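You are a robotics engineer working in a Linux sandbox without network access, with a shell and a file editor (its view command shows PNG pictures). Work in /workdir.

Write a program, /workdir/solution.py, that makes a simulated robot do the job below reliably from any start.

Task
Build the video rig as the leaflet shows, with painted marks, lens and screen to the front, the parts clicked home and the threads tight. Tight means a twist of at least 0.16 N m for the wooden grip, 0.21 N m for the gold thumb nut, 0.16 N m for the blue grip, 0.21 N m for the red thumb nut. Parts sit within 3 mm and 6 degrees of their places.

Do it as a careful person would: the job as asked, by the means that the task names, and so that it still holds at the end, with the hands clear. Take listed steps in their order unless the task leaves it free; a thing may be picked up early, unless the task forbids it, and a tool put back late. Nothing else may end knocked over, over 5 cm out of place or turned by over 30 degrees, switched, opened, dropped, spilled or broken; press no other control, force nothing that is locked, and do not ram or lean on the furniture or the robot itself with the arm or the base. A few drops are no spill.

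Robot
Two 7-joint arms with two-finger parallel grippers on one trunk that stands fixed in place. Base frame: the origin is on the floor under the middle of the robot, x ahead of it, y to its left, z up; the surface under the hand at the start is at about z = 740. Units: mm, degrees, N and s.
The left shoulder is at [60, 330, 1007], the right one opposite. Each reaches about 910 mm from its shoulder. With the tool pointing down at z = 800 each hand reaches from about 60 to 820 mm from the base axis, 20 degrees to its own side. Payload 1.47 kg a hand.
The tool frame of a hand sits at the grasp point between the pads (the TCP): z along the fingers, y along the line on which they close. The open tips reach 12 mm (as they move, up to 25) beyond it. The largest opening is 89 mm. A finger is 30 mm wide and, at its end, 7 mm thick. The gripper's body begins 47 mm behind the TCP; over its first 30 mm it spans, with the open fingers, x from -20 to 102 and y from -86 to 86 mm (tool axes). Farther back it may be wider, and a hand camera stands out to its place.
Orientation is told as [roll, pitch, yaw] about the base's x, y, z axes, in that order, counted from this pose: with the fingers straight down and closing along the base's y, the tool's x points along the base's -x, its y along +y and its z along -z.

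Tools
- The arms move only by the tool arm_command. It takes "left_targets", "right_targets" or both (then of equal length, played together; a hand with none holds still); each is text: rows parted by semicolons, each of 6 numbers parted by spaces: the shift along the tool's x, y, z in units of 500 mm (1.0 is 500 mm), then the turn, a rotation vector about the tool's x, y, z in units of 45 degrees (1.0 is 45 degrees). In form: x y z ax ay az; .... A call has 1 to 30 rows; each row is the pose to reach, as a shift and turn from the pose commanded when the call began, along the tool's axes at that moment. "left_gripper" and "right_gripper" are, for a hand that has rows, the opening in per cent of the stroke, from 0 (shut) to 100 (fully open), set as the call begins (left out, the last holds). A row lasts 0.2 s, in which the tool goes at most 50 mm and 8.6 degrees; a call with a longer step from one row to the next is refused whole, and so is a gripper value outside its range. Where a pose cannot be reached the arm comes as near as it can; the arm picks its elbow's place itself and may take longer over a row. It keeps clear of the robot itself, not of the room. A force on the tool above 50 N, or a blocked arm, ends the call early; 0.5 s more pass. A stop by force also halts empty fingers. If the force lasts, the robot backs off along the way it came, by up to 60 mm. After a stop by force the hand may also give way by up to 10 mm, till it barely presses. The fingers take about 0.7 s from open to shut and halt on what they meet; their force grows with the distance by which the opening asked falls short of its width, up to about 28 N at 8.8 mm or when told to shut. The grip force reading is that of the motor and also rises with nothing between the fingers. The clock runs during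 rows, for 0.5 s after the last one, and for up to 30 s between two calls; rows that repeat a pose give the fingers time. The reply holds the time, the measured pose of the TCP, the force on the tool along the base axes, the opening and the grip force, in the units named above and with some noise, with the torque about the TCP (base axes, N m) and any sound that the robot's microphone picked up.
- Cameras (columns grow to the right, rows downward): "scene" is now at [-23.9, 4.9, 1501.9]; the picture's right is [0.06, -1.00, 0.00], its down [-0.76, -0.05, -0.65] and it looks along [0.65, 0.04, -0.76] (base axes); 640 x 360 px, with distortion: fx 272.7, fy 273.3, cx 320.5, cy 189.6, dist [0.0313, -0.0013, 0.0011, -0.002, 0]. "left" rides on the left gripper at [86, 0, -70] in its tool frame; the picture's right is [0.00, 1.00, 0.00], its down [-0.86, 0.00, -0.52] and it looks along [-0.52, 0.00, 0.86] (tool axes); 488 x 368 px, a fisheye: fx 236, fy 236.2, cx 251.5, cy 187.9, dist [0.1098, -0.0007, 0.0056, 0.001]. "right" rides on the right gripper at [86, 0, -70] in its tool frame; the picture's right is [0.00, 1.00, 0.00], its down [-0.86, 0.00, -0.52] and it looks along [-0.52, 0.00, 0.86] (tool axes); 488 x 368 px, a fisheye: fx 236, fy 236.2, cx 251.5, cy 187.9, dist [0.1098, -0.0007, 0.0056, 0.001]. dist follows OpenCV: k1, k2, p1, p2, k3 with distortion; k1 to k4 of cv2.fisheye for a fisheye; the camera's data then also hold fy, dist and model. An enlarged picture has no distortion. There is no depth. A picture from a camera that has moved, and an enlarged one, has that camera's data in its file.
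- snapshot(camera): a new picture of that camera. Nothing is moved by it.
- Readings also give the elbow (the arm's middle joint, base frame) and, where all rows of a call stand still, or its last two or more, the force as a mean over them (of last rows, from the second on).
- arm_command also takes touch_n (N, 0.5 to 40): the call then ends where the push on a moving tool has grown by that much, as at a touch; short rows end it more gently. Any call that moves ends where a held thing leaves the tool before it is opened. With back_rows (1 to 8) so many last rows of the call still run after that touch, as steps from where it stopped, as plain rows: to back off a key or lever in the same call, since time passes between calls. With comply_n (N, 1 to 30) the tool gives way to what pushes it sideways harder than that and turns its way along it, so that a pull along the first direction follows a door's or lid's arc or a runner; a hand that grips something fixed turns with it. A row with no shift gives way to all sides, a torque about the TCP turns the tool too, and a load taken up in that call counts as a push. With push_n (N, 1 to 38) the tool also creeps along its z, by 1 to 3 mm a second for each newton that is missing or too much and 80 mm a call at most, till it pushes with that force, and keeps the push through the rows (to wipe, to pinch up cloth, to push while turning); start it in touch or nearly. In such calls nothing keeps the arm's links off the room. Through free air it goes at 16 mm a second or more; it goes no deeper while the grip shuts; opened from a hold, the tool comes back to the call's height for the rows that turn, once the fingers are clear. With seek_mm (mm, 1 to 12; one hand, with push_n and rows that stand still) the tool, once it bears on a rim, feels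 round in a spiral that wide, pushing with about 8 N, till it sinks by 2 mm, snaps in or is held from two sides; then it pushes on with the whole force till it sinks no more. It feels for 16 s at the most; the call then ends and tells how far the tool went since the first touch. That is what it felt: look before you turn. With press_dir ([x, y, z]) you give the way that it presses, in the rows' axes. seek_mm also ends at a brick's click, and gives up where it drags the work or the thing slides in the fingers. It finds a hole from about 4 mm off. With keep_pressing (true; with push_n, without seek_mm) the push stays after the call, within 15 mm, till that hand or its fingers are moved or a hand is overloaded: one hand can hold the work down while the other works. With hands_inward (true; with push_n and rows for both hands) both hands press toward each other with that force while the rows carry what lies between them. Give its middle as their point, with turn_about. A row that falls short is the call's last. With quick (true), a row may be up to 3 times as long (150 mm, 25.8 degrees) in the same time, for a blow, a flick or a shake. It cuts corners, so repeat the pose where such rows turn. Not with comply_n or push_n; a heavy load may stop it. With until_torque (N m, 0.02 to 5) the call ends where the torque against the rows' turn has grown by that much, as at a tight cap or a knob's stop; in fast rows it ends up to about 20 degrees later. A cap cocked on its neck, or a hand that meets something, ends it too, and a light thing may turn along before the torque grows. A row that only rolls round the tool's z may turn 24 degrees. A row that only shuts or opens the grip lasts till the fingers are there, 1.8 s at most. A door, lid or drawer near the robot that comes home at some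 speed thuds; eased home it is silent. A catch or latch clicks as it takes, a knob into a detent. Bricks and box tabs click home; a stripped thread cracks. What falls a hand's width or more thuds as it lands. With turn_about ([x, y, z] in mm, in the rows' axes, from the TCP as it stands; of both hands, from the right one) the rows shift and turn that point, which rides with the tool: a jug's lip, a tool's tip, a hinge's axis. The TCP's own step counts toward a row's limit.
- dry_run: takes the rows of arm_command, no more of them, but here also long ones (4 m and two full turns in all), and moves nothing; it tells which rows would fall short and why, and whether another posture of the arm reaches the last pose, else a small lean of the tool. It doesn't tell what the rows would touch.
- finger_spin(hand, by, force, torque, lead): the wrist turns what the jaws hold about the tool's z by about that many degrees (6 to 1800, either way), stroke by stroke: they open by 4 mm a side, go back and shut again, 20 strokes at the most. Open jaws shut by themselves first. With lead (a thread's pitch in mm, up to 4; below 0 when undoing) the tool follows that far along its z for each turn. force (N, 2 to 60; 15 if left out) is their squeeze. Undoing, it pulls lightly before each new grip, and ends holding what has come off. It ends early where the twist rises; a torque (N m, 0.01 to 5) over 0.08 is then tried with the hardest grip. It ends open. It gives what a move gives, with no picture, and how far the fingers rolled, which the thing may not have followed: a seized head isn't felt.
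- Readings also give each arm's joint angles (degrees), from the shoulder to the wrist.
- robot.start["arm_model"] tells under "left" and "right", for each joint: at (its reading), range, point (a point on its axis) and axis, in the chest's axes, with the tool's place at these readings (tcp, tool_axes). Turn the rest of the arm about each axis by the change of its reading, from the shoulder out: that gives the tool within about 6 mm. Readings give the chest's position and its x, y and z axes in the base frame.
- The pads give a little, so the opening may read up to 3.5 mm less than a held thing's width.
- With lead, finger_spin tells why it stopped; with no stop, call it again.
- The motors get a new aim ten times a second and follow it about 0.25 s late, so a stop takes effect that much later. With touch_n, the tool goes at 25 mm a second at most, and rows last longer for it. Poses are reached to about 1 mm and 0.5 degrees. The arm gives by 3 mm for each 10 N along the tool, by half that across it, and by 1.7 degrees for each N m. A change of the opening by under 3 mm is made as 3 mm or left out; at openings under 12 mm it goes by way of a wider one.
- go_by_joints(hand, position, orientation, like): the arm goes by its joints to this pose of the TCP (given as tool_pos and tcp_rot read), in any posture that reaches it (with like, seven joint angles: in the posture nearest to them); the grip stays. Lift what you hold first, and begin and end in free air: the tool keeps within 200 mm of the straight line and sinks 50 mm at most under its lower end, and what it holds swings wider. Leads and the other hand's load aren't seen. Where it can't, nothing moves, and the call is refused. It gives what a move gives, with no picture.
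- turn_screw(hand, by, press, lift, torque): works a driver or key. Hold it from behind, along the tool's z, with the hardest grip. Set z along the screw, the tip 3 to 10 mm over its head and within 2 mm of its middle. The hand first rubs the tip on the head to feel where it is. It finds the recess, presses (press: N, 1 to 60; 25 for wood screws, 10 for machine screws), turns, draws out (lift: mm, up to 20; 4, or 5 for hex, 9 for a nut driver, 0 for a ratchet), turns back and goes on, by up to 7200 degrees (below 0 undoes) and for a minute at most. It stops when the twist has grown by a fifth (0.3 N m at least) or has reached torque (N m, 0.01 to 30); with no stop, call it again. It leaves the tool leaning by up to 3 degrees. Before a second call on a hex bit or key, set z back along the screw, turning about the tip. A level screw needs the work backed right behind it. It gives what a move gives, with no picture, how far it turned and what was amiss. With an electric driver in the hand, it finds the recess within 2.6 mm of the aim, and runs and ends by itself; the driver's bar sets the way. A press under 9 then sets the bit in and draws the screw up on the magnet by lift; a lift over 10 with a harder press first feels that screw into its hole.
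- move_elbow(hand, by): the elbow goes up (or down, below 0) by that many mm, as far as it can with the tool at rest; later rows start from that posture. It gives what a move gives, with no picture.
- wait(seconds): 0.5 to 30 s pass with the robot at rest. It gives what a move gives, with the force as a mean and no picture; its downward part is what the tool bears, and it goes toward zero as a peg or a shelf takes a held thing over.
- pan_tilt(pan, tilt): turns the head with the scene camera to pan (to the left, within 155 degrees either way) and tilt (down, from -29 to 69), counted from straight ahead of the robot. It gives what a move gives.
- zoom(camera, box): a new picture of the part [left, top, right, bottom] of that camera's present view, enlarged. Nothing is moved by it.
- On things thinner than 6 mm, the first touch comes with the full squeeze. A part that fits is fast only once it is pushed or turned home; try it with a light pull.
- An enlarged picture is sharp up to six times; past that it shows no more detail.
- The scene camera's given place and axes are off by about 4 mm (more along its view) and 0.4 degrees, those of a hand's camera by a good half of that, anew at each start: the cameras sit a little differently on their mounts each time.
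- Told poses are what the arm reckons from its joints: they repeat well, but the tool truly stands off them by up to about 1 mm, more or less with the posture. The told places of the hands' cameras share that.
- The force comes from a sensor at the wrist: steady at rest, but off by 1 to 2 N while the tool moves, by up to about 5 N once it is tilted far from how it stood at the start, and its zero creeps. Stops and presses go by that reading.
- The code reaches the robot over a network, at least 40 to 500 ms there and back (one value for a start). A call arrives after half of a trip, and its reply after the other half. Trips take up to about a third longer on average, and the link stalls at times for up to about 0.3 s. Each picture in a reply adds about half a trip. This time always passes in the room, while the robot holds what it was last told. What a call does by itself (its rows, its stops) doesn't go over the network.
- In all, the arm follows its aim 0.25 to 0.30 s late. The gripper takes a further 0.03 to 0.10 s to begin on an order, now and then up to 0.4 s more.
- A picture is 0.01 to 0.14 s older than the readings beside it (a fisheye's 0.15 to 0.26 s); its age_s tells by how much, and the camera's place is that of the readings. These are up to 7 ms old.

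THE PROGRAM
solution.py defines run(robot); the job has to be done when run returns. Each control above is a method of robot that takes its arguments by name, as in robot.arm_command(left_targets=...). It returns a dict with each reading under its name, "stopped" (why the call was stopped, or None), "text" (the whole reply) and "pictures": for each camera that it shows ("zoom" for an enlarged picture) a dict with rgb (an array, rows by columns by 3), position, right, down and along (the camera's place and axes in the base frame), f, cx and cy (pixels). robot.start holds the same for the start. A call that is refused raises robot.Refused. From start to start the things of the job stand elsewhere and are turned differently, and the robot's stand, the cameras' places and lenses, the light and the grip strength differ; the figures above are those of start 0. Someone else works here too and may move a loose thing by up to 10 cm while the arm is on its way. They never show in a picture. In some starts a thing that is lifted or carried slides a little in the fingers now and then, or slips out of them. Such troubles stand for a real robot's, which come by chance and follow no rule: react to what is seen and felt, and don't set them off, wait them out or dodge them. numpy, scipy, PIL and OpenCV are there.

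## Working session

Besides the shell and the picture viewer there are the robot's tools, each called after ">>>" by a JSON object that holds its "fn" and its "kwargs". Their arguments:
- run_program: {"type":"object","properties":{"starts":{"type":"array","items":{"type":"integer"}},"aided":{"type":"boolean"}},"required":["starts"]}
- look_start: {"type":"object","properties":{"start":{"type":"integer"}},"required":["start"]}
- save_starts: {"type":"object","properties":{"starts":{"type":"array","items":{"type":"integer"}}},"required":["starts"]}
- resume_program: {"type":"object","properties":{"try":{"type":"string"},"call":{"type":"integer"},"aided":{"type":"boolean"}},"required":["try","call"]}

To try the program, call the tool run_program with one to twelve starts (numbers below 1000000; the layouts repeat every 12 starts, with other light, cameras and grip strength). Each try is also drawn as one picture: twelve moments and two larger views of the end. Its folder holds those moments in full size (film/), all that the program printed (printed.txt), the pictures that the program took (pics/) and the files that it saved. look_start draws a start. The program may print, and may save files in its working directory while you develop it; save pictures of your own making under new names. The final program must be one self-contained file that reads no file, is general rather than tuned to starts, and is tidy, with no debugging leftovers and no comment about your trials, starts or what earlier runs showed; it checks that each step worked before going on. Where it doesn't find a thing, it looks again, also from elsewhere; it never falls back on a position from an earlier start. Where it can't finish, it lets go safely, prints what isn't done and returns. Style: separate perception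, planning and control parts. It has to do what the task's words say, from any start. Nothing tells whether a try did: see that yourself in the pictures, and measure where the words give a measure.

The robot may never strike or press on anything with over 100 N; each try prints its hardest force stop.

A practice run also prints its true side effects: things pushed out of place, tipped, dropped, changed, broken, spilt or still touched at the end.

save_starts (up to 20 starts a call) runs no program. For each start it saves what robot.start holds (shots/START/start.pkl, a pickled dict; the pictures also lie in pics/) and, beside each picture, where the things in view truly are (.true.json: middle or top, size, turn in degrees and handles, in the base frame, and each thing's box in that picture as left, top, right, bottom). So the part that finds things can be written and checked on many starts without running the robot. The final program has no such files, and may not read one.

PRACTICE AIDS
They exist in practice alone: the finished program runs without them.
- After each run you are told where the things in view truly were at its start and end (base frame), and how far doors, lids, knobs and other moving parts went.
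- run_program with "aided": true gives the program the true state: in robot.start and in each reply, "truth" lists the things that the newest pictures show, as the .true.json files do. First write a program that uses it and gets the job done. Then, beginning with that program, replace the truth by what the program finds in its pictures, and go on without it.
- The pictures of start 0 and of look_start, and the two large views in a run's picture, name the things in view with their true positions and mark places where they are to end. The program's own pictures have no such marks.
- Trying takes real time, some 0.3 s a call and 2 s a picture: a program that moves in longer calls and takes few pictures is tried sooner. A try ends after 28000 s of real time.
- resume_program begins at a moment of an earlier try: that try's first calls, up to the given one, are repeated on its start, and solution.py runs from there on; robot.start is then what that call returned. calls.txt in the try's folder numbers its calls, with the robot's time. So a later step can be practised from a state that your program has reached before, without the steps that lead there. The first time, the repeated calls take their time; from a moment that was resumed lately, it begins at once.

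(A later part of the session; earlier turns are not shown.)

```bash
cd /workdir; cat src/d_perception.py
```

```text
# ======================================================================================================
# Perception: pictures, and fitting models to their edges
# ======================================================================================================

def corners(boxes):
    """The eight corners of each box."""
    pick = np.array(list(itertools.product((0, 1), repeat=3)))
    return boxes[:, pick, np.arange(3)]


class Picture:
    """An enlarged picture, with the convex bodies of the robot that may stand in its way."""

    def __init__(self, shot, camera, mount, robot_bodies):
        axes = Rotation.from_matrix(np.c_[shot["right"], shot["down"], shot["along"]]).as_matrix()
        self.camera, self.rgb, self.f, self.centre = camera, shot["rgb"], shot["f"], np.array([shot["cx"], shot["cy"]])
        self.size = np.array(self.rgb.shape[1::-1])
        self.told = pose(shot["position"], axes)
        self.pose = self.told @ mount
        self.free = ~self.outline(robot_bodies, 1.5)

    @property
    def eye(self):
        return self.pose[:3, 3]

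    def project(self, points):
        """The pixel of each point, and the size of a pixel there."""
        q = (points - self.eye) @ self.pose[:3, :3]
        depth = np.maximum(q[..., 2], 5.0)
        return q[..., :2] / depth[..., None] * self.f + self.centre, depth / self.f

    def inside(self, pixels, border=0):
        return ((pixels >= border) & (pixels <= self.size - 1 - border)).all(-1)

    def shows(self, points, border=3):
        pixels = self.project(points)[0]
        at = np.clip(np.round(pixels), 0, self.size - 1).astype(int)
        return self.inside(pixels, border) & self.free[at[..., 1], at[..., 0]]

    def outline(self, bodies, margin=0.0):
        """The mask of convex bodies given by their corners."""
        mask = np.zeros(self.rgb.shape[:2], np.uint8)
        for points in bodies:
            pixels, grain = self.project(points)
            if grain.max() * self.f > 10:
                hull = cv2.convexHull(np.round(np.clip(pixels, -2e4, 2e4)).astype(np.int32))
                cv2.fillConvexPoly(mask, hull, 1)
                cv2.polylines(mask, [hull], True, 1, int(min(2 * margin / grain.mean(), 20)) + 1)
        return mask > 0

    @cached_property
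    def smooth(self):
        return cv2.GaussianBlur(np.sqrt(self.rgb.astype(np.float32)), (0, 0), 0.8)

    def nearest_edges(self, pixels, normals, reach):
        """The offset along each normal to the likeliest edge within reach, and that edge's strength (0 to 1)."""
        steps = np.arange(-reach - 2, reach + 3, dtype=float)
        tangents = normals[:, ::-1] * [-1, 1]
        profile = 0
        for aside in (-1.5, 0, 1.5):
            grid = (pixels[:, None] + steps[:, None] * normals[:, None] + aside * tangents[:, None]).astype(np.float32)
            profile = profile + cv2.remap(self.smooth, grid, None, cv2.INTER_LINEAR, borderMode=cv2.BORDER_REPLICATE) / 3
        slope = np.linalg.norm(profile[:, 2:] - profile[:, :-2], axis=2)
        steps, middle = steps[2:-2], slope[:, 1:-1]
        peaks = (middle >= slope[:, 2:]) & (middle > slope[:, :-2])
        merit = peaks * np.minimum(middle, 1.5) * np.exp(-0.5 * (steps / (0.6 * reach)) ** 2)
        i, j = np.arange(len(pixels)), merit.argmax(1)
        a, b, c = slope[i, j], slope[i, j + 1], slope[i, j + 2]
        offsets = steps[j] + np.clip(0.5 * (a - c) / np.minimum(a - 2 * b + c, -1e-6), -1, 1)
        return offsets, np.clip((b - 0.2) / 0.5, 0, 1) * (merit.max(1) > 0)


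@dataclass(eq=False)
class Thing:
    part: Part
    pose: np.ndarray

    @property
    def middle(self):
        return apply(self.pose, self.part.shape.middle)

    @property
    def skin(self):
        return apply(self.pose, self.part.shape.skin)

    @property
    def bodies(self):
        shape = self.part.shape
        return [apply(self.pose, v) for v, _ in shape.pieces[:shape.solids]]

    def hides(self, points, eye):
        back = inv(self.pose)
        return self.part.shape.hides(apply(back, points), apply(back, eye))


def unhidden(points, eye, things):
    seen = np.ones(len(points), bool)
    if len(points):
        middle = points.mean(0)
        ray, spread = unit(eye - middle), np.linalg.norm(points - middle, axis=1).max()
        for thing in things:
            offset, room = thing.middle - middle, spread + thing.part.shape.radius
            if offset @ ray > -room and np.linalg.norm(np.cross(offset, ray)) < room:
                seen[seen] = ~thing.hides(points[seen], eye)
    return seen


class Guess:
    """Things that move as one, with how far off they may be: three shifts and three turns in the given frame."""

    def __init__(self, things, spread, frame=None):
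        self.things = [Thing(thing.part, thing.pose) for thing in things]
        self.spread = np.array(spread, float)
        self.frame = pose(things[0].middle) if frame is None else frame
        self.moved = np.zeros(6)
        self.doubt = self.spread        # what is left of the spread after a fit
        self.support = 0.0              # the share of its lines that the pictures show
        self.seen = 0.0                 # the length of its lines that were in view

    @property
    def pose(self):
        return self.things[0].pose

    def motion(self, steps):
        return self.frame @ pose(steps[..., :3], rot(steps[..., 3:])) @ inv(self.frame)

    def move(self, step):
        self.moved = self.moved + step
        for thing in self.things:
            thing.pose = self.motion(step) @ thing.pose


def levers(frame, points, normals):
    """How far shifts and turns of a frame move points along normals."""
    return np.c_[normals @ frame[:3, :3], np.radians(np.cross(points - frame[:3, 3], normals)) @ frame[:3, :3]]


def model_lines(thing, picture, others):
    """The points, directions and lengths of the lines that a thing should show in a picture."""
    shape = thing.part.shape
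    pixel, grain = picture.project(thing.middle)
    if not picture.inside(pixel, -1.3 * shape.radius / grain):
        return np.zeros((0, 3)), np.zeros((0, 3)), np.zeros(0)
    index, lengths = shape.visible_edges(apply(inv(thing.pose), picture.eye), 900 if shape.radius > 100 else 400)
    points, along = apply(thing.pose, shape.edge_points[index]), shape.edge_along[index] @ thing.pose[:3, :3].T
    keep = picture.shows(points)
    keep[keep] = unhidden(points[keep], picture.eye, others)
    lengths = lengths * np.linalg.norm(np.cross(unit(points - picture.eye), along), axis=1)
    return points[keep], along[keep], lengths[keep]


def fit_edges(guesses, pictures, others=(), reaches=(3, 2, 1.3, 0.8), sway=1.0):
    """Moves the guesses till their lines lie on the pictures' edges; each picture may be a little off, too."""
    sways = [0.6 if p.camera == "scene" else 0.15 + np.linalg.norm(p.eye - guesses[0].frame[:3, 3]) / 600 for p in pictures]
    spread = np.concatenate([g.spread for g in guesses] + [sway * np.repeat(sways, 2)])
    total = np.concatenate([g.moved for g in guesses] + [np.zeros(2 * len(pictures))])
    things = [thing for guess in guesses for thing in guess.things]
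    lines = {}
    for turn, reach in enumerate(reaches):
        found = []
        for (g, guess), (p, picture) in itertools.product(enumerate(guesses), enumerate(pictures)):
            for thing in guess.things:
                if turn % 2 == 0:
                    points, along, length = model_lines(thing, picture, [t for t in things if t is not thing] + list(others))
                    lines[thing, p] = apply(inv(thing.pose), points), along @ thing.pose[:3, :3], length
                points, along, length = lines[thing, p]
                if not len(points):
                    continue
                points, along = apply(thing.pose, points), along @ thing.pose[:3, :3].T
                normals = unit(np.cross(points - picture.eye, along))
                flat = normals @ picture.pose[:3, :2]
                pixels, grain = picture.project(points)
                own_sway = 6 * len(guesses) + 2 * p + np.arange(2)
                offsets, strength = picture.nearest_edges(pixels + total[own_sway] / grain[:, None], unit(flat),
                                                          max(2, int(np.ceil(reach / grain.mean()))))
                row = np.zeros((len(points), len(spread)))
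                row[:, 6 * g:6 * g + 6], row[:, own_sway] = levers(guess.frame, points, normals), flat
                found.append((row, offsets * grain * np.linalg.norm(flat, axis=1), grain, length, strength, np.full(len(row), g)))
        if not found:
            return
        rows, misses, grains, lengths, strengths, owners = map(np.concatenate, zip(*found))
        weights, step = strengths * lengths / 10 / (0.22 + 0.25 * grains) ** 2, np.zeros(len(spread))
        for _ in range(6):
            robust = weights / (1 + ((misses - rows @ step) / np.maximum(0.35 * reach, 0.4 * grains)) ** 2)
            normal = (rows.T * robust) @ rows + np.diag(spread ** -2.0)
            step = np.linalg.solve(normal, rows.T @ (robust * misses) - total / spread ** 2)
        total += step
        doubt = np.sqrt(np.diag(np.linalg.inv(normal)))
        close = np.abs(misses - rows @ step) < 0.4 + 0.5 * grains
        for g, guess in enumerate(guesses):
            guess.move(step[6 * g:6 * g + 6])
            guess.doubt, guess.seen = doubt[6 * g:6 * g + 6], lengths[owners == g].sum()
            guess.support = (lengths * strengths * close)[owners == g].sum() / max(guess.seen, 1e-6)
```

```bash
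cd /workdir; cat src/e_finding.py
```

```text
# ======================================================================================================
# Perception: finding things
# ======================================================================================================

# Brightness, redness and blueness on a log scale; then how much brightness, saturation and hue vary.
COLOURS = {
    "mat": (-0.42, -0.33, -0.14, 0.3, 0.07, 0.05), "wood": (-0.02, 0.17, -0.32, 0.25, 0.07, 0.04),
    "red": (-1.05, 1.3, -0.24, 0.45, 0.33, 0.12), "orange": (-0.54, 0.54, -0.88, 0.35, 0.2, 0.08),
    "yellow": (-0.65, 0.27, -1.35, 0.4, 0.33, 0.09), "gold": (-0.45, 0.22, -1.08, 0.4, 0.25, 0.07),
    "purple": (-0.6, 0.31, 0.66, 0.35, 0.16, 0.07), "blue": (-0.65, -0.58, 0.52, 0.35, 0.15, 0.09),
    "teal": (-0.4, -0.85, 0.0, 0.35, 0.16, 0.06), "lime": (-0.38, -0.33, -0.97, 0.35, 0.25, 0.1),
    "brown": (-0.8, 0.31, -0.35, 0.33, 0.12, 0.05), "black": (-1.35, 0.0, -0.08, 0.35, 0.11, 0.11),
    "grey": (-0.68, -0.04, 0.02, 0.3, 0.05, 0.04), "metal": (-0.2, -0.03, 0.01, 0.45, 0.04, 0.04),
    "steel": (0.15, -0.04, 0.0, 0.33, 0.04, 0.04), "white": (0.08, -0.02, -0.06, 0.3, 0.04, 0.04),
    "stand": (-0.3, 0.12, -0.33, 0.35, 0.07, 0.07), "screen": (-0.78, -0.3, 0.15, 0.3, 0.1, 0.05), "leds": (-0.07, 0.04, -0.29, 0.35, 0.2, 0.06),
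}
TONE_AXES = np.array([[1 / 3, 1, 0], [1 / 3, -1, -1], [1 / 3, 0, 1]], np.float32)
DIRECTIONS = sphere(90)


class Evidence:
    """A picture's colours and edges, less what the known things in it account for."""

    def __init__(self, picture, ground=None, known=()):
        self.picture = picture
        self.tones = self._balanced(cv2.GaussianBlur(picture.rgb.astype(np.float32), (0, 0), 0.7), picture.free)
        self.maps = {None: np.zeros(picture.free.shape, np.int8)}
        mat, wood = self.distance("mat"), self.distance("wood")
        self.wooden, self.stands = wood < 12, np.zeros_like(picture.free)
        if ground is not None:
            on_mat = picture.outline([ground.mat(-2)])
            mat[~picture.outline([ground.mat(2)])], wood[on_mat] = 99, 99
            stands = on_mat & (self.distance("stand") < np.minimum(np.minimum(self.distance("brown"), mat), 8))
            self.stands = cv2.morphologyEx(stands.view(np.uint8), cv2.MORPH_OPEN, np.ones((3, 3))) > 0
            picture.free = picture.free & (cv2.dilate(self.stands.view(np.uint8), np.ones((5, 5))) == 0)
        self.open = picture.free.copy()
        self.open[[0, -1]] = self.open[:, [0, -1]] = False
        self.novelty = np.minimum(np.minimum(mat, wood), 25).astype(np.float16)     # how unlike the ground
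        for thing in known:
            self.claim(thing)

    @staticmethod
    def _balanced(rgb, free):
        """Takes exposure and colour cast out, going by the mat, the table and neutral things."""
        references = np.array([COLOURS[name][:3] for name in ("mat", "wood", "steel")])
        sample, gain = rgb[::7, ::7][free[::7, ::7]], np.full(3, 1 / 130)
        for spread in (0.2, 0.15, 0.1, 0.07):
            misses = (np.log(sample * gain + 0.07) @ TONE_AXES)[:, None] - references
            weights = np.exp(-0.5 * np.sum(misses[..., 1:] ** 2, -1) / spread ** 2)[..., None]
            weights = weights * [[1, 1, 1], [1, 1, 1], [0.02, 0.3, 0.3]]
            gain = gain / np.exp((weights * misses).sum((0, 1)) / (weights.sum((0, 1)) + 10) @ np.linalg.inv(TONE_AXES))
        return (np.log(rgb * gain.astype(np.float32) + 0.07) @ TONE_AXES).astype(np.float16)

    def distance(self, colour, where=...):
        """The squared distance of pixels from a colour, in units of its spread."""
        *mean, brightness, saturation, hue = COLOURS[colour]
        a, b = unit(mean[1:])
        axes = np.array([[1, 0, 0], [0, a, -b], [0, b, a]]) / [brightness, saturation, hue]
        scaled = (self.tones[where] - np.float32(mean)) @ axes.astype(np.float32)
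        return np.einsum("...i,...i", scaled, scaled)

    def likeness(self, colour):
        """From -100 to 100 for each pixel: is it of this colour, and not just the ground?"""
        if colour not in self.maps:
            novelty = self.novelty.astype(np.float32)
            least = np.clip(5 * novelty - 150, -100, -35)       # something else may just stand in front
            self.maps[colour] = np.clip(20 * (np.minimum(novelty, 13) - self.distance(colour)), least, 100).astype(np.int8)
        return self.maps[colour]

    @cached_property
    def edges(self):
        """The nearby edges of each pixel, as a complex number with twice their angle."""
        smooth = self.picture.smooth
        gx, gy = (cv2.Sobel(smooth, cv2.CV_32F, *order, scale=0.25) for order in ((1, 0), (0, 1)))
        doubled = np.dstack([(gy * gy - gx * gx).sum(2), -2 * (gx * gy).sum(2)])
        power = np.linalg.norm(doubled, axis=2)
        grain = cv2.erode(self.wooden.view(np.uint8), np.ones((5, 5)))
        ridge = (power > 0.6 * cv2.dilate(power, np.ones((3, 3)))) & (grain == 0)
        doubled *= (ridge * np.clip((np.sqrt(power) - 0.25) / 0.7, 0, 1) / (power + 1e-6))[..., None]
        doubled = 2.2 * cv2.GaussianBlur(doubled, (0, 0), 1.8)
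        return (doubled / np.maximum(np.linalg.norm(doubled, axis=2, keepdims=True), 1)).view(np.complex64)[..., 0]

    def claim(self, thing):
        """Closes the pixels that show this thing."""
        pixel, grain = self.picture.project(thing.middle)
        if self.picture.inside(pixel, -1.3 * thing.part.shape.radius / grain):
            where = self.picture.outline(thing.bodies, 1.0)
            colours = set(thing.part.shape.colours) - {None} | ({"metal", "black"} if thing.part is LEAFLET else set())
            where[where] = np.min([self.distance(colour, where) for colour in colours], 0) < 16
            self.open &= cv2.morphologyEx(where.view(np.uint8), cv2.MORPH_CLOSE, np.ones((5, 5))) == 0

    def from_above(self, image, xs, ys, z):
        """An image of the picture's size, read at the points of a level grid; zero outside."""
        pixels = self.picture.project(np.dstack([*np.meshgrid(xs, ys, indexing="ij"), np.full((len(xs), len(ys)), z)]))[0]
        return cv2.remap(image.astype(np.float32), pixels.astype(np.float32), None, cv2.INTER_LINEAR)


@dataclass
class Ground:
    """The table and the mat on it."""
    level: float
    centre: np.ndarray
    axes: np.ndarray
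    half: np.ndarray

    def inside_mat(self, points):
        """How far inside the mat's edge the points are."""
        return (self.half - np.abs((points[..., :2] - self.centre) @ self.axes)).min(-1)

    def height(self, points):
        return self.level + MAT_THICKNESS * (self.inside_mat(points) > 0)

    def clearance(self, part, poses):
        """How far above the ground a part is in these poses."""
        points = apply(poses, feet(part))
        return (points[..., 2] - self.height(points)).min(-1)

    def settled(self, part, poses):
        return shifted(poses, np.multiply.outer(-self.clearance(part, poses), Z))

    def mat(self, margin=0.0):
        flat = self.centre + np.array(list(itertools.product((-1, 1), repeat=2))) * (self.half + margin) @ self.axes.T
        return np.c_[flat, np.full(4, self.level + MAT_THICKNESS)]


def find_ground(views, level):
    xs, ys = np.arange(250, 1050, 2.0), np.arange(-800, 800, 2.0)
    votes = sum(view.from_above(np.where(view.distance("mat") < 10, 1, -0.6) * view.open, xs, ys, level + MAT_THICKNESS)
                for view in views)
    green = cv2.morphologyEx((votes > 0.3).view(np.uint8), cv2.MORPH_OPEN, np.ones((4, 4)))
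    count, labels, stats, _ = cv2.connectedComponentsWithStats(cv2.dilate(green, np.ones((15, 15))))
    if count < 2:
        raise Trouble("the mat is not in view")
    i, j = np.nonzero(green * (labels == 1 + stats[1:, cv2.CC_STAT_AREA].argmax()))
    points = np.c_[xs[i], ys[j]]
    axes = rot(cv2.minAreaRect(points.astype(np.float32))[2] * Z)[:2, :2]
    low, high = np.percentile(points @ axes, [0.15, 99.85], axis=0)
    return Ground(level, axes @ (low + high) / 2, axes, (high - low) / 2 + 1)


@lru_cache(None)
def feet(part):
    shape = part.shape
    return np.vstack([shape.vertices[ConvexHull(shape.vertices).vertices][:64], thinned(shape.skin, 50)])


@lru_cache(None)
def looks(part):
    """For each direction of view: points on its faces and lines, their colours and directions, and their weights."""
    shape, table, count = part.shape, [], 72 if part.shape.radius < 100 else 160
    names = list(dict.fromkeys(shape.colours))
    for direction in DIRECTIONS:
        points, piece, area = shape.surface(frame_along(direction), shape.radius / 14, painted=True)
        index, lengths = shape.visible_edges(shape.middle + (400 + shape.radius) * direction, 250)
        faces, lines = (np.random.default_rng(0).choice(n, count, replace=n < count) for n in (len(points), len(index)))
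        along = shape.edge_along[index]
        lengths = lengths * np.linalg.norm(np.cross(along, direction), axis=1)
        table.append((np.vstack([points[faces], shape.edge_points[index][lines]]),
                      [names.index(shape.colours[i]) for i in piece[faces]], along[lines],
                      area * len(points) / count, lengths[lines] * len(index) / count))
    points, colours, along, areas, lengths = (np.array(column) for column in zip(*table))
    return points.astype(np.float32), names, colours, along.astype(np.float32), areas, lengths


def agreement(part, poses, views):
    """For each pose: the area (mm2) and the length of lines (mm) that agree with the views, and those in view."""
    points, names, colours, along, areas, lengths = looks(part)
    count, sums = colours.shape[1], np.zeros((4, len(poses)))
    for view in views:
        picture = view.picture
        pixel, grain = picture.project(apply(poses, part.shape.middle[None])[:, 0])
        near = np.nonzero(picture.inside(pixel, -(part.shape.radius / grain)[:, None]))[0]
        if not len(near):
            continue
        local = (inv(picture.pose) @ poses[near]).astype(np.float32)
        middle = apply(local, part.shape.middle[None])[:, 0]
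        k = np.argmin(np.einsum("nij,ni->nj", local[:, :3, :3], middle) @ DIRECTIONS.T, axis=1)
        q = apply(local, points[k])
        scale = picture.f / np.maximum(q[..., 2], 5)
        u, v = (np.clip(q[..., i] * scale + picture.centre[i] + 0.5, 0, picture.size[i] - 1).astype(int) for i in (0, 1))
        at = v * picture.size[0] + u
        shown = view.open.take(at)
        alike = np.zeros((len(near), count))
        for index, name in enumerate(names):
            own = colours[k] == index
            alike[own] = view.likeness(name).take(at[:, :count][own]) / 100
        flat = local[:, :2, :3] - (middle[:, :2] / middle[:, 2:])[..., None].astype(np.float32) * local[:, 2:3, :3]
        heading = np.ascontiguousarray(along[k] @ flat.swapaxes(1, 2)).view(np.complex64)[..., 0] + np.float32(1e-6)
        lined = (view.edges.take(at[:, count:]) * heading.conj() / heading).real
        faces = shown[:, :count] * areas[k, None] * np.not_equal(names, None)[colours[k]]
        lines = shown[:, count:] * lengths[k]
        sums[:, near] += [(faces * alike).sum(1), (lines * lined).sum(1), faces.sum(1), lines.sum(1)]
    return sums


def nearest_face(part, poses):
    """The part's own direction that would point down if it lay as it can, and how far the poses lean from that."""
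    downs = np.vstack([part.spins[:, :3, :3] @ down for down, _ in part.faces])
    leans = angle(-poses[..., 2, None, :3], downs)
    return downs[leans.argmin(-1)], leans.min(-1)


def merits(part, poses, views, ground):
    """How well poses explain the views, less a toll for floating, sinking and leaning."""
    area, length, _, lines = agreement(part, poses, views)
    merit = area / (0.2 * part.shape.radius + 2)
    merit += np.abs(merit) * (np.clip(length / (lines + 1), 0, 1) - 0.6) + length - 0.1 * lines
    lift = ground.clearance(part, poses)
    toll = np.minimum(0.02 * np.maximum(lift, -3 * lift - 3), 0.2 + 0.004 * np.abs(lift))
    toll += np.minimum(0.006 * nearest_face(part, poses)[1], 0.15) + 0.05 * (poses[:, 2, 2] < 0.9)
    return merit - np.abs(merit) * toll


def likely_places(part, views, ground, height, region, count):
    """The middles of the patches of the part's colours, supposing that they are this high above the mat."""
    xs, ys = (np.arange(low, high, 4.0) for low, high in region)
    colours, uses = np.unique(looks(part)[2], return_counts=True)
    names = [looks(part)[1][c] for c in colours[uses > 0.15 * uses.sum()]]
    votes, cover = 0, 0.5
    for view in views:
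        z = ground.level + MAT_THICKNESS + height
        alike = np.max([view.likeness(name) for name in names], 0).clip(0) * view.open
        votes, cover = votes + view.from_above(alike, xs, ys, z), cover + view.from_above(view.open, xs, ys, z)
    blur = max(np.median(part.shape.high - part.shape.low), min(part.shape.radius, 60)) / 12
    votes = (votes / cover) ** 1.5
    votes = cv2.GaussianBlur(votes, (0, 0), blur) - 0.8 * cv2.GaussianBlur(votes, (0, 0), 2.5 * blur)
    i, j = np.nonzero((votes == cv2.dilate(votes, np.ones((7, 7)))) & (votes > max(8, 0.12 * votes.max())))
    return [(xs[i[k]], ys[j[k]], 0) for k in np.argsort(-votes[i, j])[:count]]


def tried_poses(part, views, ground, place, down, scatter):
    """(merit, pose) pairs from trying a way to lie at every turn, round a place."""
    shape, count = part.shape, 12 * int(16 + 0.4 * part.shape.radius)
    R = rot(np.outer(np.arange(count) * 360 / count, Z)) @ rot(aligning(down, -Z))
    anchors = shape.middle + np.random.default_rng(0).normal(0, 1.5 + scatter * (shape.high - shape.low), (count, 3))
    poses = ground.settled(part, pose(place - np.einsum("nij,nj->ni", R, anchors), R))
    merit = merits(part, poses, views, ground).reshape(12, -1)
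    return list(zip(merit.max(1), poses.reshape(12, -1, 4, 4)[np.arange(12), merit.argmax(1)]))


def rough_poses(part, views, ground, region):
    """The same for every way to lie and every likely place in the region."""
    shape, places, rated = part.shape, {}, []
    for down, _ in part.faces:
        height = 12 * round(((shape.vertices - shape.middle) @ down).max() / 12)
        if height not in places:
            places[height] = likely_places(part, views, ground, height, region, 6)
        for place in places[height]:
            rated += tried_poses(part, views, ground, place, down, 0.12)
    return rated


def grid_poses(part, views, ground, region, step, yaws):
    """(merit, pose) pairs from trying an upright thing all over a region."""
    grid = np.array(list(itertools.product(*(np.arange(low, high + 1, step) for low, high in region), [0], yaws)))
    poses = ground.settled(part, pose(grid[:, :3], rot(np.outer(grid[:, 3], Z))))
    merit = merits(part, poses, views, ground)
    return [(merit[i], poses[i]) for i in np.argsort(-merit)[:200]]


def polished(part, rated, views, ground, seeds=30, keep=4):
    """The few poses that explain the views best, bred from the rated ones."""
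    random, shape, brood = np.random.default_rng(0), part.shape, 36
    reach = min(1, 60 / shape.radius)
    scale = np.r_[1.5 + 0.04 * (shape.high - shape.low), reach * np.array([0, 0, 8] if part.fixed else [7, 7, 8])]
    best = distinct(part, rated, seeds, 22)

    def moved(parents, steps):
        parents = np.broadcast_to(parents, steps.shape[:-1] + (4, 4)).reshape(-1, 4, 4)
        steps = steps.reshape(-1, 6)
        poses = turned(parents @ pose(steps[:, :3]), steps[:, 3:], apply(parents, shape.middle[None])[:, 0])
        lift = ground.clearance(part, poses)
        poses = shifted(poses, np.outer(np.where(part.fixed | (lift < 3), -lift, -1), Z))
        return poses, merits(part, poses, views, ground)

    for size in (1, 1, 0.8, 0.7, 0.6, 0.45, 0.35, 0.25) if best else ():
        parents = np.array([T for _, T in best])
        steps = random.normal(0, size, (len(best), brood, 6)) * scale
        steps[:, ::3, 3:5] = 0
        poses, merit = moved(parents[:, None], steps)
        order = np.argsort(-merit.reshape(-1, brood), axis=1)
        blends, blend_merit = moved(parents, np.take_along_axis(steps, order[:, :5, None], 1).mean(1))
        first = order[:, 0] + brood * np.arange(len(best))
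        families = zip(best, zip(merit[first], poses[first]), zip(blend_merit, blends))
        best = distinct(part, [max(family, key=lambda pair: pair[0]) for family in families], int(keep + 0.7 * seeds * size ** 2), 15)
    return [T for merit, T in best[:keep] if merit > 0.6 * best[0][0]]


def distinct(part, rated, most, degrees):
    """The best of (merit, pose) pairs, leaving out those that lie near a better one."""
    kept, centred = [], pose(part.shape.middle)
    for merit, T in sorted(rated, key=lambda pair: -pair[0]):
        if kept:
            apart, turn = gap(np.array([K for _, K in kept])[:, None] @ part.spins @ centred, T @ centred)
            if ((apart < 4 + 0.15 * part.shape.radius) & (turn < degrees)).any():
                continue
        kept.append((merit, T))
        if len(kept) == most:
            break
    return kept


def mark_shown(thing, views, others=()):
    """From -1 to 1: do the views show the part's mark where this pose has it? 0 if none of them would."""
    if thing.part.mark is None:
        return 0.0
    limits, colour, share = thing.part.mark
    grid = np.array(list(itertools.product(*(np.linspace(a[0], a[-1], 12 if len(a) > 1 else 1) for a in limits))))
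    points = apply(thing.pose, grid)
    normal = thing.pose[:3, 0] * -1 if len(limits[0]) == 1 else thing.pose[:3, 2]
    total, weight = 0.0, 0.5
    for view in views:
        picture = view.picture
        seen = picture.shows(points) & (angle(picture.eye - points[0], normal) < 72)
        seen[seen] = unhidden(points[seen] + 0.3 * normal, picture.eye, [thing, *others])
        if seen.mean() > 0.3:
            pixels, grain = picture.project(points[seen])
            where = tuple(np.round(pixels).astype(int).T[::-1])
            body = max(set(thing.part.shape.colours) - {None, colour}, key=thing.part.shape.colours.count)
            if share > 0.5:
                found = np.mean(view.distance(colour, where) < view.distance(body, where)) / share
            else:
                tones = view.tones[where].astype(float)
                found = np.mean(np.linalg.norm(tones - np.median(tones, 0), axis=1) > 0.22) / share
            trust = seen.mean() * np.cos(np.radians(angle(picture.eye - points[0], normal))) / grain.mean()
            total, weight = total + trust * np.clip(3 * found - 1, -1, 1), weight + trust
    return total / weight


def refine(thing, pictures, ground, others, spread=1.0, reaches=(3, 2, 1.3, 0.8)):
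    """Fits a loose thing to the pictures; if it then lies about flat on even ground, it is made to lie flat."""
    part = thing.part
    turn = spread * min(8, 300 / part.shape.radius)
    guess = Guess([thing], [4 * spread, 4 * spread, 2.5 * spread, turn, turn, turn])
    if not part.fixed:
        fit_edges([guess], pictures, others, reaches)
    down, leaning = nearest_face(part, guess.pose)
    flat = ground.settled(part, turned(guess.pose, aligning(guess.pose[:3, :3] @ down, -Z), guess.things[0].middle))
    under = apply(flat, feet(part))
    even = np.ptp(ground.height(under)) == 0
    if part.fixed or even and np.abs(under - apply(guess.pose, feet(part)))[:, 2].max() < 2.2 and leaning < 5:
        guess = Guess([Thing(part, flat)], [3 * spread, 3 * spread, 0.5, 0.2, 0.2, turn])
        fit_edges([guess], pictures, others, reaches if part.fixed else reaches[-2:])
    return guess


@dataclass(eq=False)
class Sighting:
    thing: Thing
    merit: float
    quality: float      # near 1 if colours and lines agree throughout
    area: float         # how much of its colours was in view


def overlaps(thing, others):
    """Whether a thing would take up the room of another."""
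    points = thinned(thing.skin, 150)
    return any(np.mean(other.part.shape.distance(apply(inv(other.pose), points)) < -2) > 0.1 for other in others
               if np.linalg.norm(other.middle - thing.middle) < other.part.shape.radius + thing.part.shape.radius)


def best_sighting(part, poses, views, ground, known):
    sightings = []
    for T in poses:
        near = [view for view in views if view.picture.shows(thinned(Thing(part, T).skin, 20)).any()]
        guess = refine(Thing(part, T), [view.picture for view in near], ground, known, 1.5, (5, 4, 3, 2, 1.3, 0.8))
        if not overlaps(guess.things[0], known):
            area, _, faces, _ = agreement(part, guess.pose[None], near)[:, 0]
            merit = merits(part, guess.pose[None], near, ground)[0] + guess.seen * (guess.support - 0.4)
            merit += 0.15 * abs(merit) * mark_shown(guess.things[0], near, known)
            sightings.append(Sighting(guess.things[0], merit, 0.6 * guess.support + 0.4 * area / max(faces, 1.0), area))
    return max((s for s in sightings if s.quality > 0.35), key=lambda s: s.merit, default=None)


def find(part, views, ground, known, region):
    """The best sighting of a loose part in the region, or None."""
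    return best_sighting(part, polished(part, rough_poses(part, views, ground, region), views, ground), views, ground, known)


def reconsider(thing, views, ground, known):
    """The best sighting of a part where this one lies, among all the ways in which it could lie there."""
    part = thing.part
    views = [view for view in views if view.picture.shows(thinned(thing.skin, 20)).any()]
    rated = [pair for down in [down for down, _ in part.faces] + list(sphere(12))
             for pair in tried_poses(part, views, ground, thing.middle, down, 0.04)]
    return best_sighting(part, [thing.pose] + polished(part, rated, views, ground, 70, 7), views, ground, known)


def find_upright(part, views, ground, known, region):
    """The same for a big thing that stands upright and faces the robot."""
    rated = grid_poses(part, views, ground, region, 14, range(-30, 31, 10))
    return best_sighting(part, polished(part, rated, views, ground), views, ground, known)


def find_all(parts, views, ground, known, region):
    """Finds several parts, the surest first, so that none is mistaken for another one of its colour."""
    found, sightings, fresh = [], dict.fromkeys(parts), set()
    while sightings:
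        best = max(filter(None, sightings.values()), key=lambda s: s.quality + 0.15 * np.log(max(s.merit, 1)), default=None)
        doubtful = [part for part in sightings if part not in fresh]
        if best is not None:
            area, _, faces, _ = agreement(best.thing.part, best.thing.pose[None], views)[:, 0]
            changed = abs(area - best.area) > 0.1 * faces or best.quality < 0.55
            doubtful = [part for part in doubtful if part is best.thing.part and changed]
        for part in doubtful:
            sightings[part] = find(part, views, ground, [*known, *found], region)
        fresh.update(doubtful)
        if doubtful:
            continue
        if best is None:
            break
        del sightings[best.thing.part]
        fresh.clear()
        best = reconsider(best.thing, views, ground, [*known, *found]) or best
        best.thing.quality = best.quality
        found.append(best.thing)
        for view in views:
            view.claim(best.thing)
    return found


def find_clutter(views, ground, known, region, pitch=3.0):
    """Points on the stands, and on any unknown thing: where no view shows the ground and some show something else."""
    xs, ys = (np.arange(low, high, pitch) for low, high in region)
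    grid = np.dstack(np.meshgrid(xs, ys, indexing="ij"))
    floor, stands, strangers, points = ground.height(grid), True, True, []
    for height in (5, 10, 15, 23, 33, 45, 59, 75):
        counts = 0
        for view in views:
            layers = np.dstack([view.open & (view.novelty <= 16), view.open & (view.novelty > 16), view.stands])
            on_table, on_mat = (view.from_above(layers, xs, ys, ground.level + height + extra) for extra in (0, MAT_THICKNESS))
            counts = counts + (np.where((floor > ground.level)[..., None], on_mat, on_table) > 0.6)
        bare, strange, wooden = np.moveaxis(counts, 2, 0)
        stands = stands & (bare == 0) & (wooden > 0) & (height < 16) & (ground.inside_mat(grid) > 3)
        stands &= cv2.blur(stands.astype(np.float32), (3, 3)) > 0.3
        strangers = strangers & (bare == 0) & (strange > 1)
        strangers = cv2.morphologyEx(strangers.view(np.uint8), cv2.MORPH_OPEN, np.ones((5, 5))) > 0
        points.append(np.c_[grid[stands | strangers], floor[stands | strangers] + height])
    points = np.vstack(points)
    for thing in known:
        points = points[thing.part.shape.distance(apply(inv(thing.pose), points)) > 3]
    return points


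def around(point, radius):
    return (point[0] - radius, point[0] + radius), (point[1] - radius, point[1] + radius)


def plate_in(picture, ground, rough):
    """The base plate's pose as this one picture has it, or None."""
    guesses = []
    rated = grid_poses(PLATE, [Evidence(picture)], ground, around(rough.pose[:3, 3], 24), 2, rotvec(rough.pose[:3, :3])[2:])
    for _, T in distinct(PLATE, rated, 1, 10) + rated[10:50:20]:
        guesses.append(Guess([Thing(PLATE, T)], [8, 8, 8, 0.7, 0.7, 2]))
        fit_edges(guesses[-1:], [picture], reaches=(6, 5, 4, 3, 2, 1.3, 1, 0.8), sway=0.01)
    best = max(guesses, key=lambda guess: guess.support * guess.seen)
    return best.pose if best.support > 0.6 and best.seen > 900 else None


def calibrate(sightings, level):
    """From (picture, plate pose in it) pairs: the plate's pose, and how each camera really sits on its mount."""
    cameras = ("scene",) + HANDS
    first = sightings[-1][1]

    def unpack(x):
        plate = pose((*(first[:2, 3] + x[:2]), level + MAT_THICKNESS + x[2]), rot(x[3] * Z))
        return plate, {c: pose(m[:3], rot(m[3:])) for c, m in zip(cameras, x[4:].reshape(3, 6))}

    def misses(x):
        plate, mounts = unpack(x)
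        result = [x / [50, 50, 2, 200, 4, 4, 8, 0.4, 0.4, 0.4, *[2.5, 2.5, 5, 0.25, 0.25, 0.25] * 2]]
        for picture, seen in sightings:
            a, b = inv(picture.pose) @ seen, inv(picture.told @ mounts[picture.camera]) @ plate
            ray = unit(a[:3, 3])
            miss = np.r_[(a - b)[:3, 3] @ frame_along(ray), rotvec(a[:3, :3] @ b[:3, :3].T) @ frame_along(ray)]
            result.append(miss / ([0.2, 0.2, 2, 0.25, 0.25, 0.05] if picture.camera == "scene" else [0.4, 0.4, 0.6, 0.15, 0.15, 0.12]))
        return np.concatenate(result)

    start = np.r_[0, 0, 0, rotvec(first[:3, :3])[2], np.zeros(18)]
    return unpack(least_squares(misses, start, loss="soft_l1", f_scale=2).x)
```

```bash
cd /workdir; cat dd.py; cat t1.py; cat t4.py; cat data1.py; cat build.py
```

```text
from rig import *
import pickle,sheet,time,sys
np.set_printoptions(precision=2,suppress=True,linewidth=190)
def tool(l,h):return pose(l[h+'_tool_pos'],Rotation.from_euler('xyz',l[h+'_tcp_rot'],degrees=True).as_matrix()@DOWN)
def own(l,h):
    b=finger_boxes(l[h+'_gripper_width']);b[:,0,2]=np.maximum(b[:,0,2],-85);c=corners(b);return list(apply(tool(l,h),np.vstack([c,c*[1,-1,1]])))
def load(s):
    d=pickle.load(open(f'/workdir/runs/012_start{s}/data.pkl','rb'));P=[]
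    for x in d['shots'][1:]:
        p=Picture(x,x['cam'],np.eye(4),own(x['last'],x['cam']) if x['cam']!='scene' else []);p.tag=x['tag'];P.append(p)
    return P,{t['name']:t for t in d['truth']}
def draw(p,things,col=(255,0,255),im=None):
    im=p.rgb.copy() if im is None else im
    for t in things:
        pts=model_lines(t,p,[o for o in things if o is not t])[0]
        for a in np.round(p.project(pts)[0]).astype(int):im[a[1],a[0]]=col
    return im
def crop(p,t,things,size=300,pad=1.25):
    u,g=p.project(t.middle);r=t.part.shape.radius/g*pad+4;k=size/2/r
    M=np.array([[k,0,size/2-k*u[0]],[0,k,size/2-k*u[1]]]);im=cv2.warpAffine(p.rgb,M,(size,size),flags=cv2.INTER_CUBIC);im=(255*(im/255.)**.65).astype(np.uint8)
    for x in things:
        for a in np.round(p.project(model_lines(x,p,[o for o in things if o is not x])[0])[0]*k+M[:,2]).astype(int):
            if 0<=a.min() and a.max()<size:im[a[1],a[0]]=(255,0,255)
    return im[::-1,::-1] if p.pose[2,1]>0 else im
def loadc(s):
    P,T=load(s);m=pickle.load(open(f'/workdir/v/mounts{s}.pkl','rb'))
    for p in P:p.pose=p.told@m[p.camera]
    return P,T
def up(p,im=None):
    im=p.rgb if im is None else im
    return im[::-1,::-1] if p.pose[0,1]>0 else im
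def found(s):return [Thing(PARTS.get(n,LEAFLET),p) for n,p in pickle.load(open(f'/workdir/v/found{s}.pkl','rb'))]

def setup(s):
    P,T=loadc(s);Q=[p for p in P if p.tag!='plate'];G=find_ground([Evidence(p) for p in Q],740.5);V=[Evidence(p,G) for p in Q];m=G.mat();REG=((320,920),(m[:,1].min()-110,m[:,1].max()+110));K=[]
    for part,reg in((PLATE,((500,800),(-300,300))),(LEAFLET,((700,1000),(-300,300)))):
        f=find_upright(part,V,G,K,reg)
        if f:
            K.append(f.thing);f.thing.quality=f.quality
            for v in V:v.claim(f.thing)
    return P,T,V,G,K,REG
NM={'base plate':'rig base plate','diffuser':'white diffuser','camera':'white camera'}
from dd import *
for s in range(12,24):
    P,T=load(s);c=T['rig base plate']['centre'];t=time.time()
    V=[Evidence(p) for p in P if p.tag=='head'];G=find_ground(V,740);r=find_upright(PLATE,V,G,[],((500,800),(-300,300)))
    Q=[p for p in P if p.tag=='plate' or p.camera=='scene' and p.shows(r.thing.middle)];S=[(p,plate_in(p,G,r.thing)) for p in Q];n=len(S);S=[x for x in S if x[1] is not None]
    B,m=calibrate(S,740)
    print(s,'%.2f'%r.quality,len(S),n,B[:3,3]-[c[0],c[1],748],rotvec(B[:3,:3])[2].round(2),*[v[:3,3].round(1) for v in m.values()],'%.1f'%(time.time()-t))
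    pickle.dump(m,open(f'v/mounts{s}.pkl','wb'))
from dd import *
def best_pic(P,t,tag):
    c=[(p.shows(thinned(t.skin,30)).mean()-.01*p.project(t.middle)[1],i) for i,p in enumerate(P) if p.tag==tag];return P[max(c)[1]]
for s in map(int,sys.argv[1:]):
    t0=time.time();P,T,V,G,K,REG=setup(s);t1=time.time()
    K+=find_all(KIT,V,G,K,REG);t2=time.time()
    o=[];C=find_clutter(V,G,K,((260,1000),(-800,800)));pickle.dump((G,C),open(f'v/ground{s}.pkl','wb'))
    im=np.zeros((740,1600,3),np.uint8)
    for q in C:cv2.circle(im,(int(800-q[1]),int(1000-q[0])),2,(int(255-3*(q[2]-740)),120,int(3*(q[2]-740))),-1)
    for t in K:
        for q in t.skin:
            if q[0]<1000:im[int(1000-q[0]),int(800-q[1])]=(0,255,0)
    cv2.imwrite(f'v/c{s}.png',im)
    for t in K:
        tr=T.get(NM.get(t.part.name,t.part.name));v=apply(t.pose,t.part.shape.vertices);e=np.linalg.norm(((v.min(0)+v.max(0))/2-tr['centre'])) if tr else -1
        if e>9 or t.quality<.6:o.append('%s %.2f%s'%(t.part.name.replace(' ','')[:8],t.quality,' E%.0f'%e if e>9 else ''))
    print(s,'%.0f %.0fs'%(t1-t0,t2-t1),(K[1].pose[:3,3]-K[0].pose[:3,3]).round(),'MISSING',[p.name for p in KIT+[LEAFLET] if p not in[k.part for k in K]],', '.join(o))
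    pickle.dump([(t.part.name,t.pose) for t in K],open(f'v/found{s}.pkl','wb'))
    K.sort(key=lambda t:list(PARTS).index(t.part.name) if t.part.name in PARTS else 99)
    sheet.sheet([crop(best_pic(P,t,tag),t,[t],190) for t in K[1:-1] for tag in('head','top')],f'v/f{s}.png',cols=10,size=190,g=1)
import sys; sys.path.insert(0,'/workdir')
from rig import *
import pickle
def run(robot):
    last=robot.start;shots=[]
    def rpy(T):return [float(x) for x in Rotation.from_matrix(T[:3,:3]@DOWN).as_euler('xyz',degrees=True)]
    def cur(h):return pose(last[h+'_tool_pos'],Rotation.from_euler('xyz',last[h+'_tcp_rot'],degrees=True).as_matrix()@DOWN)
    def goj(h,T):
        nonlocal last
        s=SIDE[h];a=T[:3,3]-shoulder(h);like=[-s*np.degrees(np.arctan2(a[1],a[0])),10,0,100,0,70,s*float(posture(h,T)[1])]
        last=robot.go_by_joints(hand=h,position=[float(x) for x in T[:3,3]],orientation=rpy(T),like=[float(x) for x in like]);print(h,last[h+'_joint angles'],np.round(like),last['t'])
    def shoot(cam,b,tag):
        r=robot.zoom(camera=cam,box=[int(x) for x in b]);shots.append(dict(r['pictures']['zoom'],cam=cam,tag=tag,last={k:v for k,v in last.items() if k not in('pictures','text','truth','arm_model')}))
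    def park(h):goj(h,upright_tool((300,620*SIDE[h],1060),180+50*SIDE[h]))
    for h in HANDS:park(h)
    last=robot.pan_tilt(pan=0,tilt=50);p=robot.snapshot(camera='scene');truth=p['truth'];p=p['pictures']['scene'];shots.append(dict(p,cam='scene',tag='whole'))
    C=pose(p['position'],np.c_[p['right'],p['down'],p['along']])
    q=apply(inv(C),np.array(list(itertools.product((330,900),(-540,580),(740,850)))));u=q[:,:2]/q[:,2:]*p['f']+[p['cx'],p['cy']]
    lo,hi=np.maximum(u.min(0),0),np.minimum(u.max(0),[640,360]);xs=np.linspace(lo[0],hi[0],4);ys=np.linspace(lo[1],hi[1],3)
    for i in range(3):
        for j in range(2):shoot('scene',[xs[i]-2,ys[j]-2,xs[i+1]+2,ys[j+1]+2],'head')
    b=[t for t in truth if t['name']=='rig base plate'][0]['centre'];b=np.array([b[0],b[1],760.])
    for h in HANDS:
        for x,tau in((520,10),(640,30)):
            R=rot(-tau*Y)@rot(180*Z)@DOWN;goj(h,pose(np.array([x,290*SIDE[h],1180])-R@HAND_CAMERA[:3,3],R))
            for x0 in(70,247):shoot(h,[x0,30,x0+186,216],'top')
        cands=[]
        for az,el,sp in itertools.product(range(0,360,20),(50,65,80,89),range(0,360,30)):
            d=rot(az*Z)@rot(el*Y)@X;R=frame_along(d)@rot(sp*Z)@rot(-12*X);T=pose(b-300*d,R)@inv(HAND_CAMERA)
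            if reaches(h,T,25,140) and lean(T)<45 and T[2,3]>935 and T[0,3]<700:cands.append(T)
        cands=np.array(cands);ch=[cands[np.argmin(lean(cands))]]
        for k in range(3):ch.append(cands[np.argmax(np.min([gap(cands,c)[1]+angle(cands[:,:3,2],c[:3,2]) for c in ch],0))])
        ch.sort(key=lambda T:posture(h,T)[1])
        for T in ch:
            goj(h,shifted(T,[-30,0,70]));A=cur(h);d=inv(A)@T
            rows=[np.r_[d[:3,3]*s/500,rotvec(d[:3,:3])*s/45] for s in(.33,.66,1,1)]
            last=robot.arm_command(**{h+'_targets':';'.join(' '.join('%.6f'%x for x in r) for r in rows)})
            shoot(h,[141,28,361,248],'plate')
            last=robot.arm_command(**{h+'_targets':';'.join(' '.join('%.6f'%x for x in -r) for r in rows)})
        park(h)
    pickle.dump(dict(shots=shots,truth=truth),open('data.pkl','wb'))
import glob,sys
def text(upto='z'):
    return ''.join(open(f).read() for f in sorted(glob.glob('/workdir/src/*.py')) if f.split('/')[-1][0]<=upto)
if __name__=='__main__':
    t=text();open('/workdir/rig.py','w').write(t)
    if len(sys.argv)>1:open('/workdir/solution.py','w').write(t)
    print(len(t.split('\n')),'lines')
```

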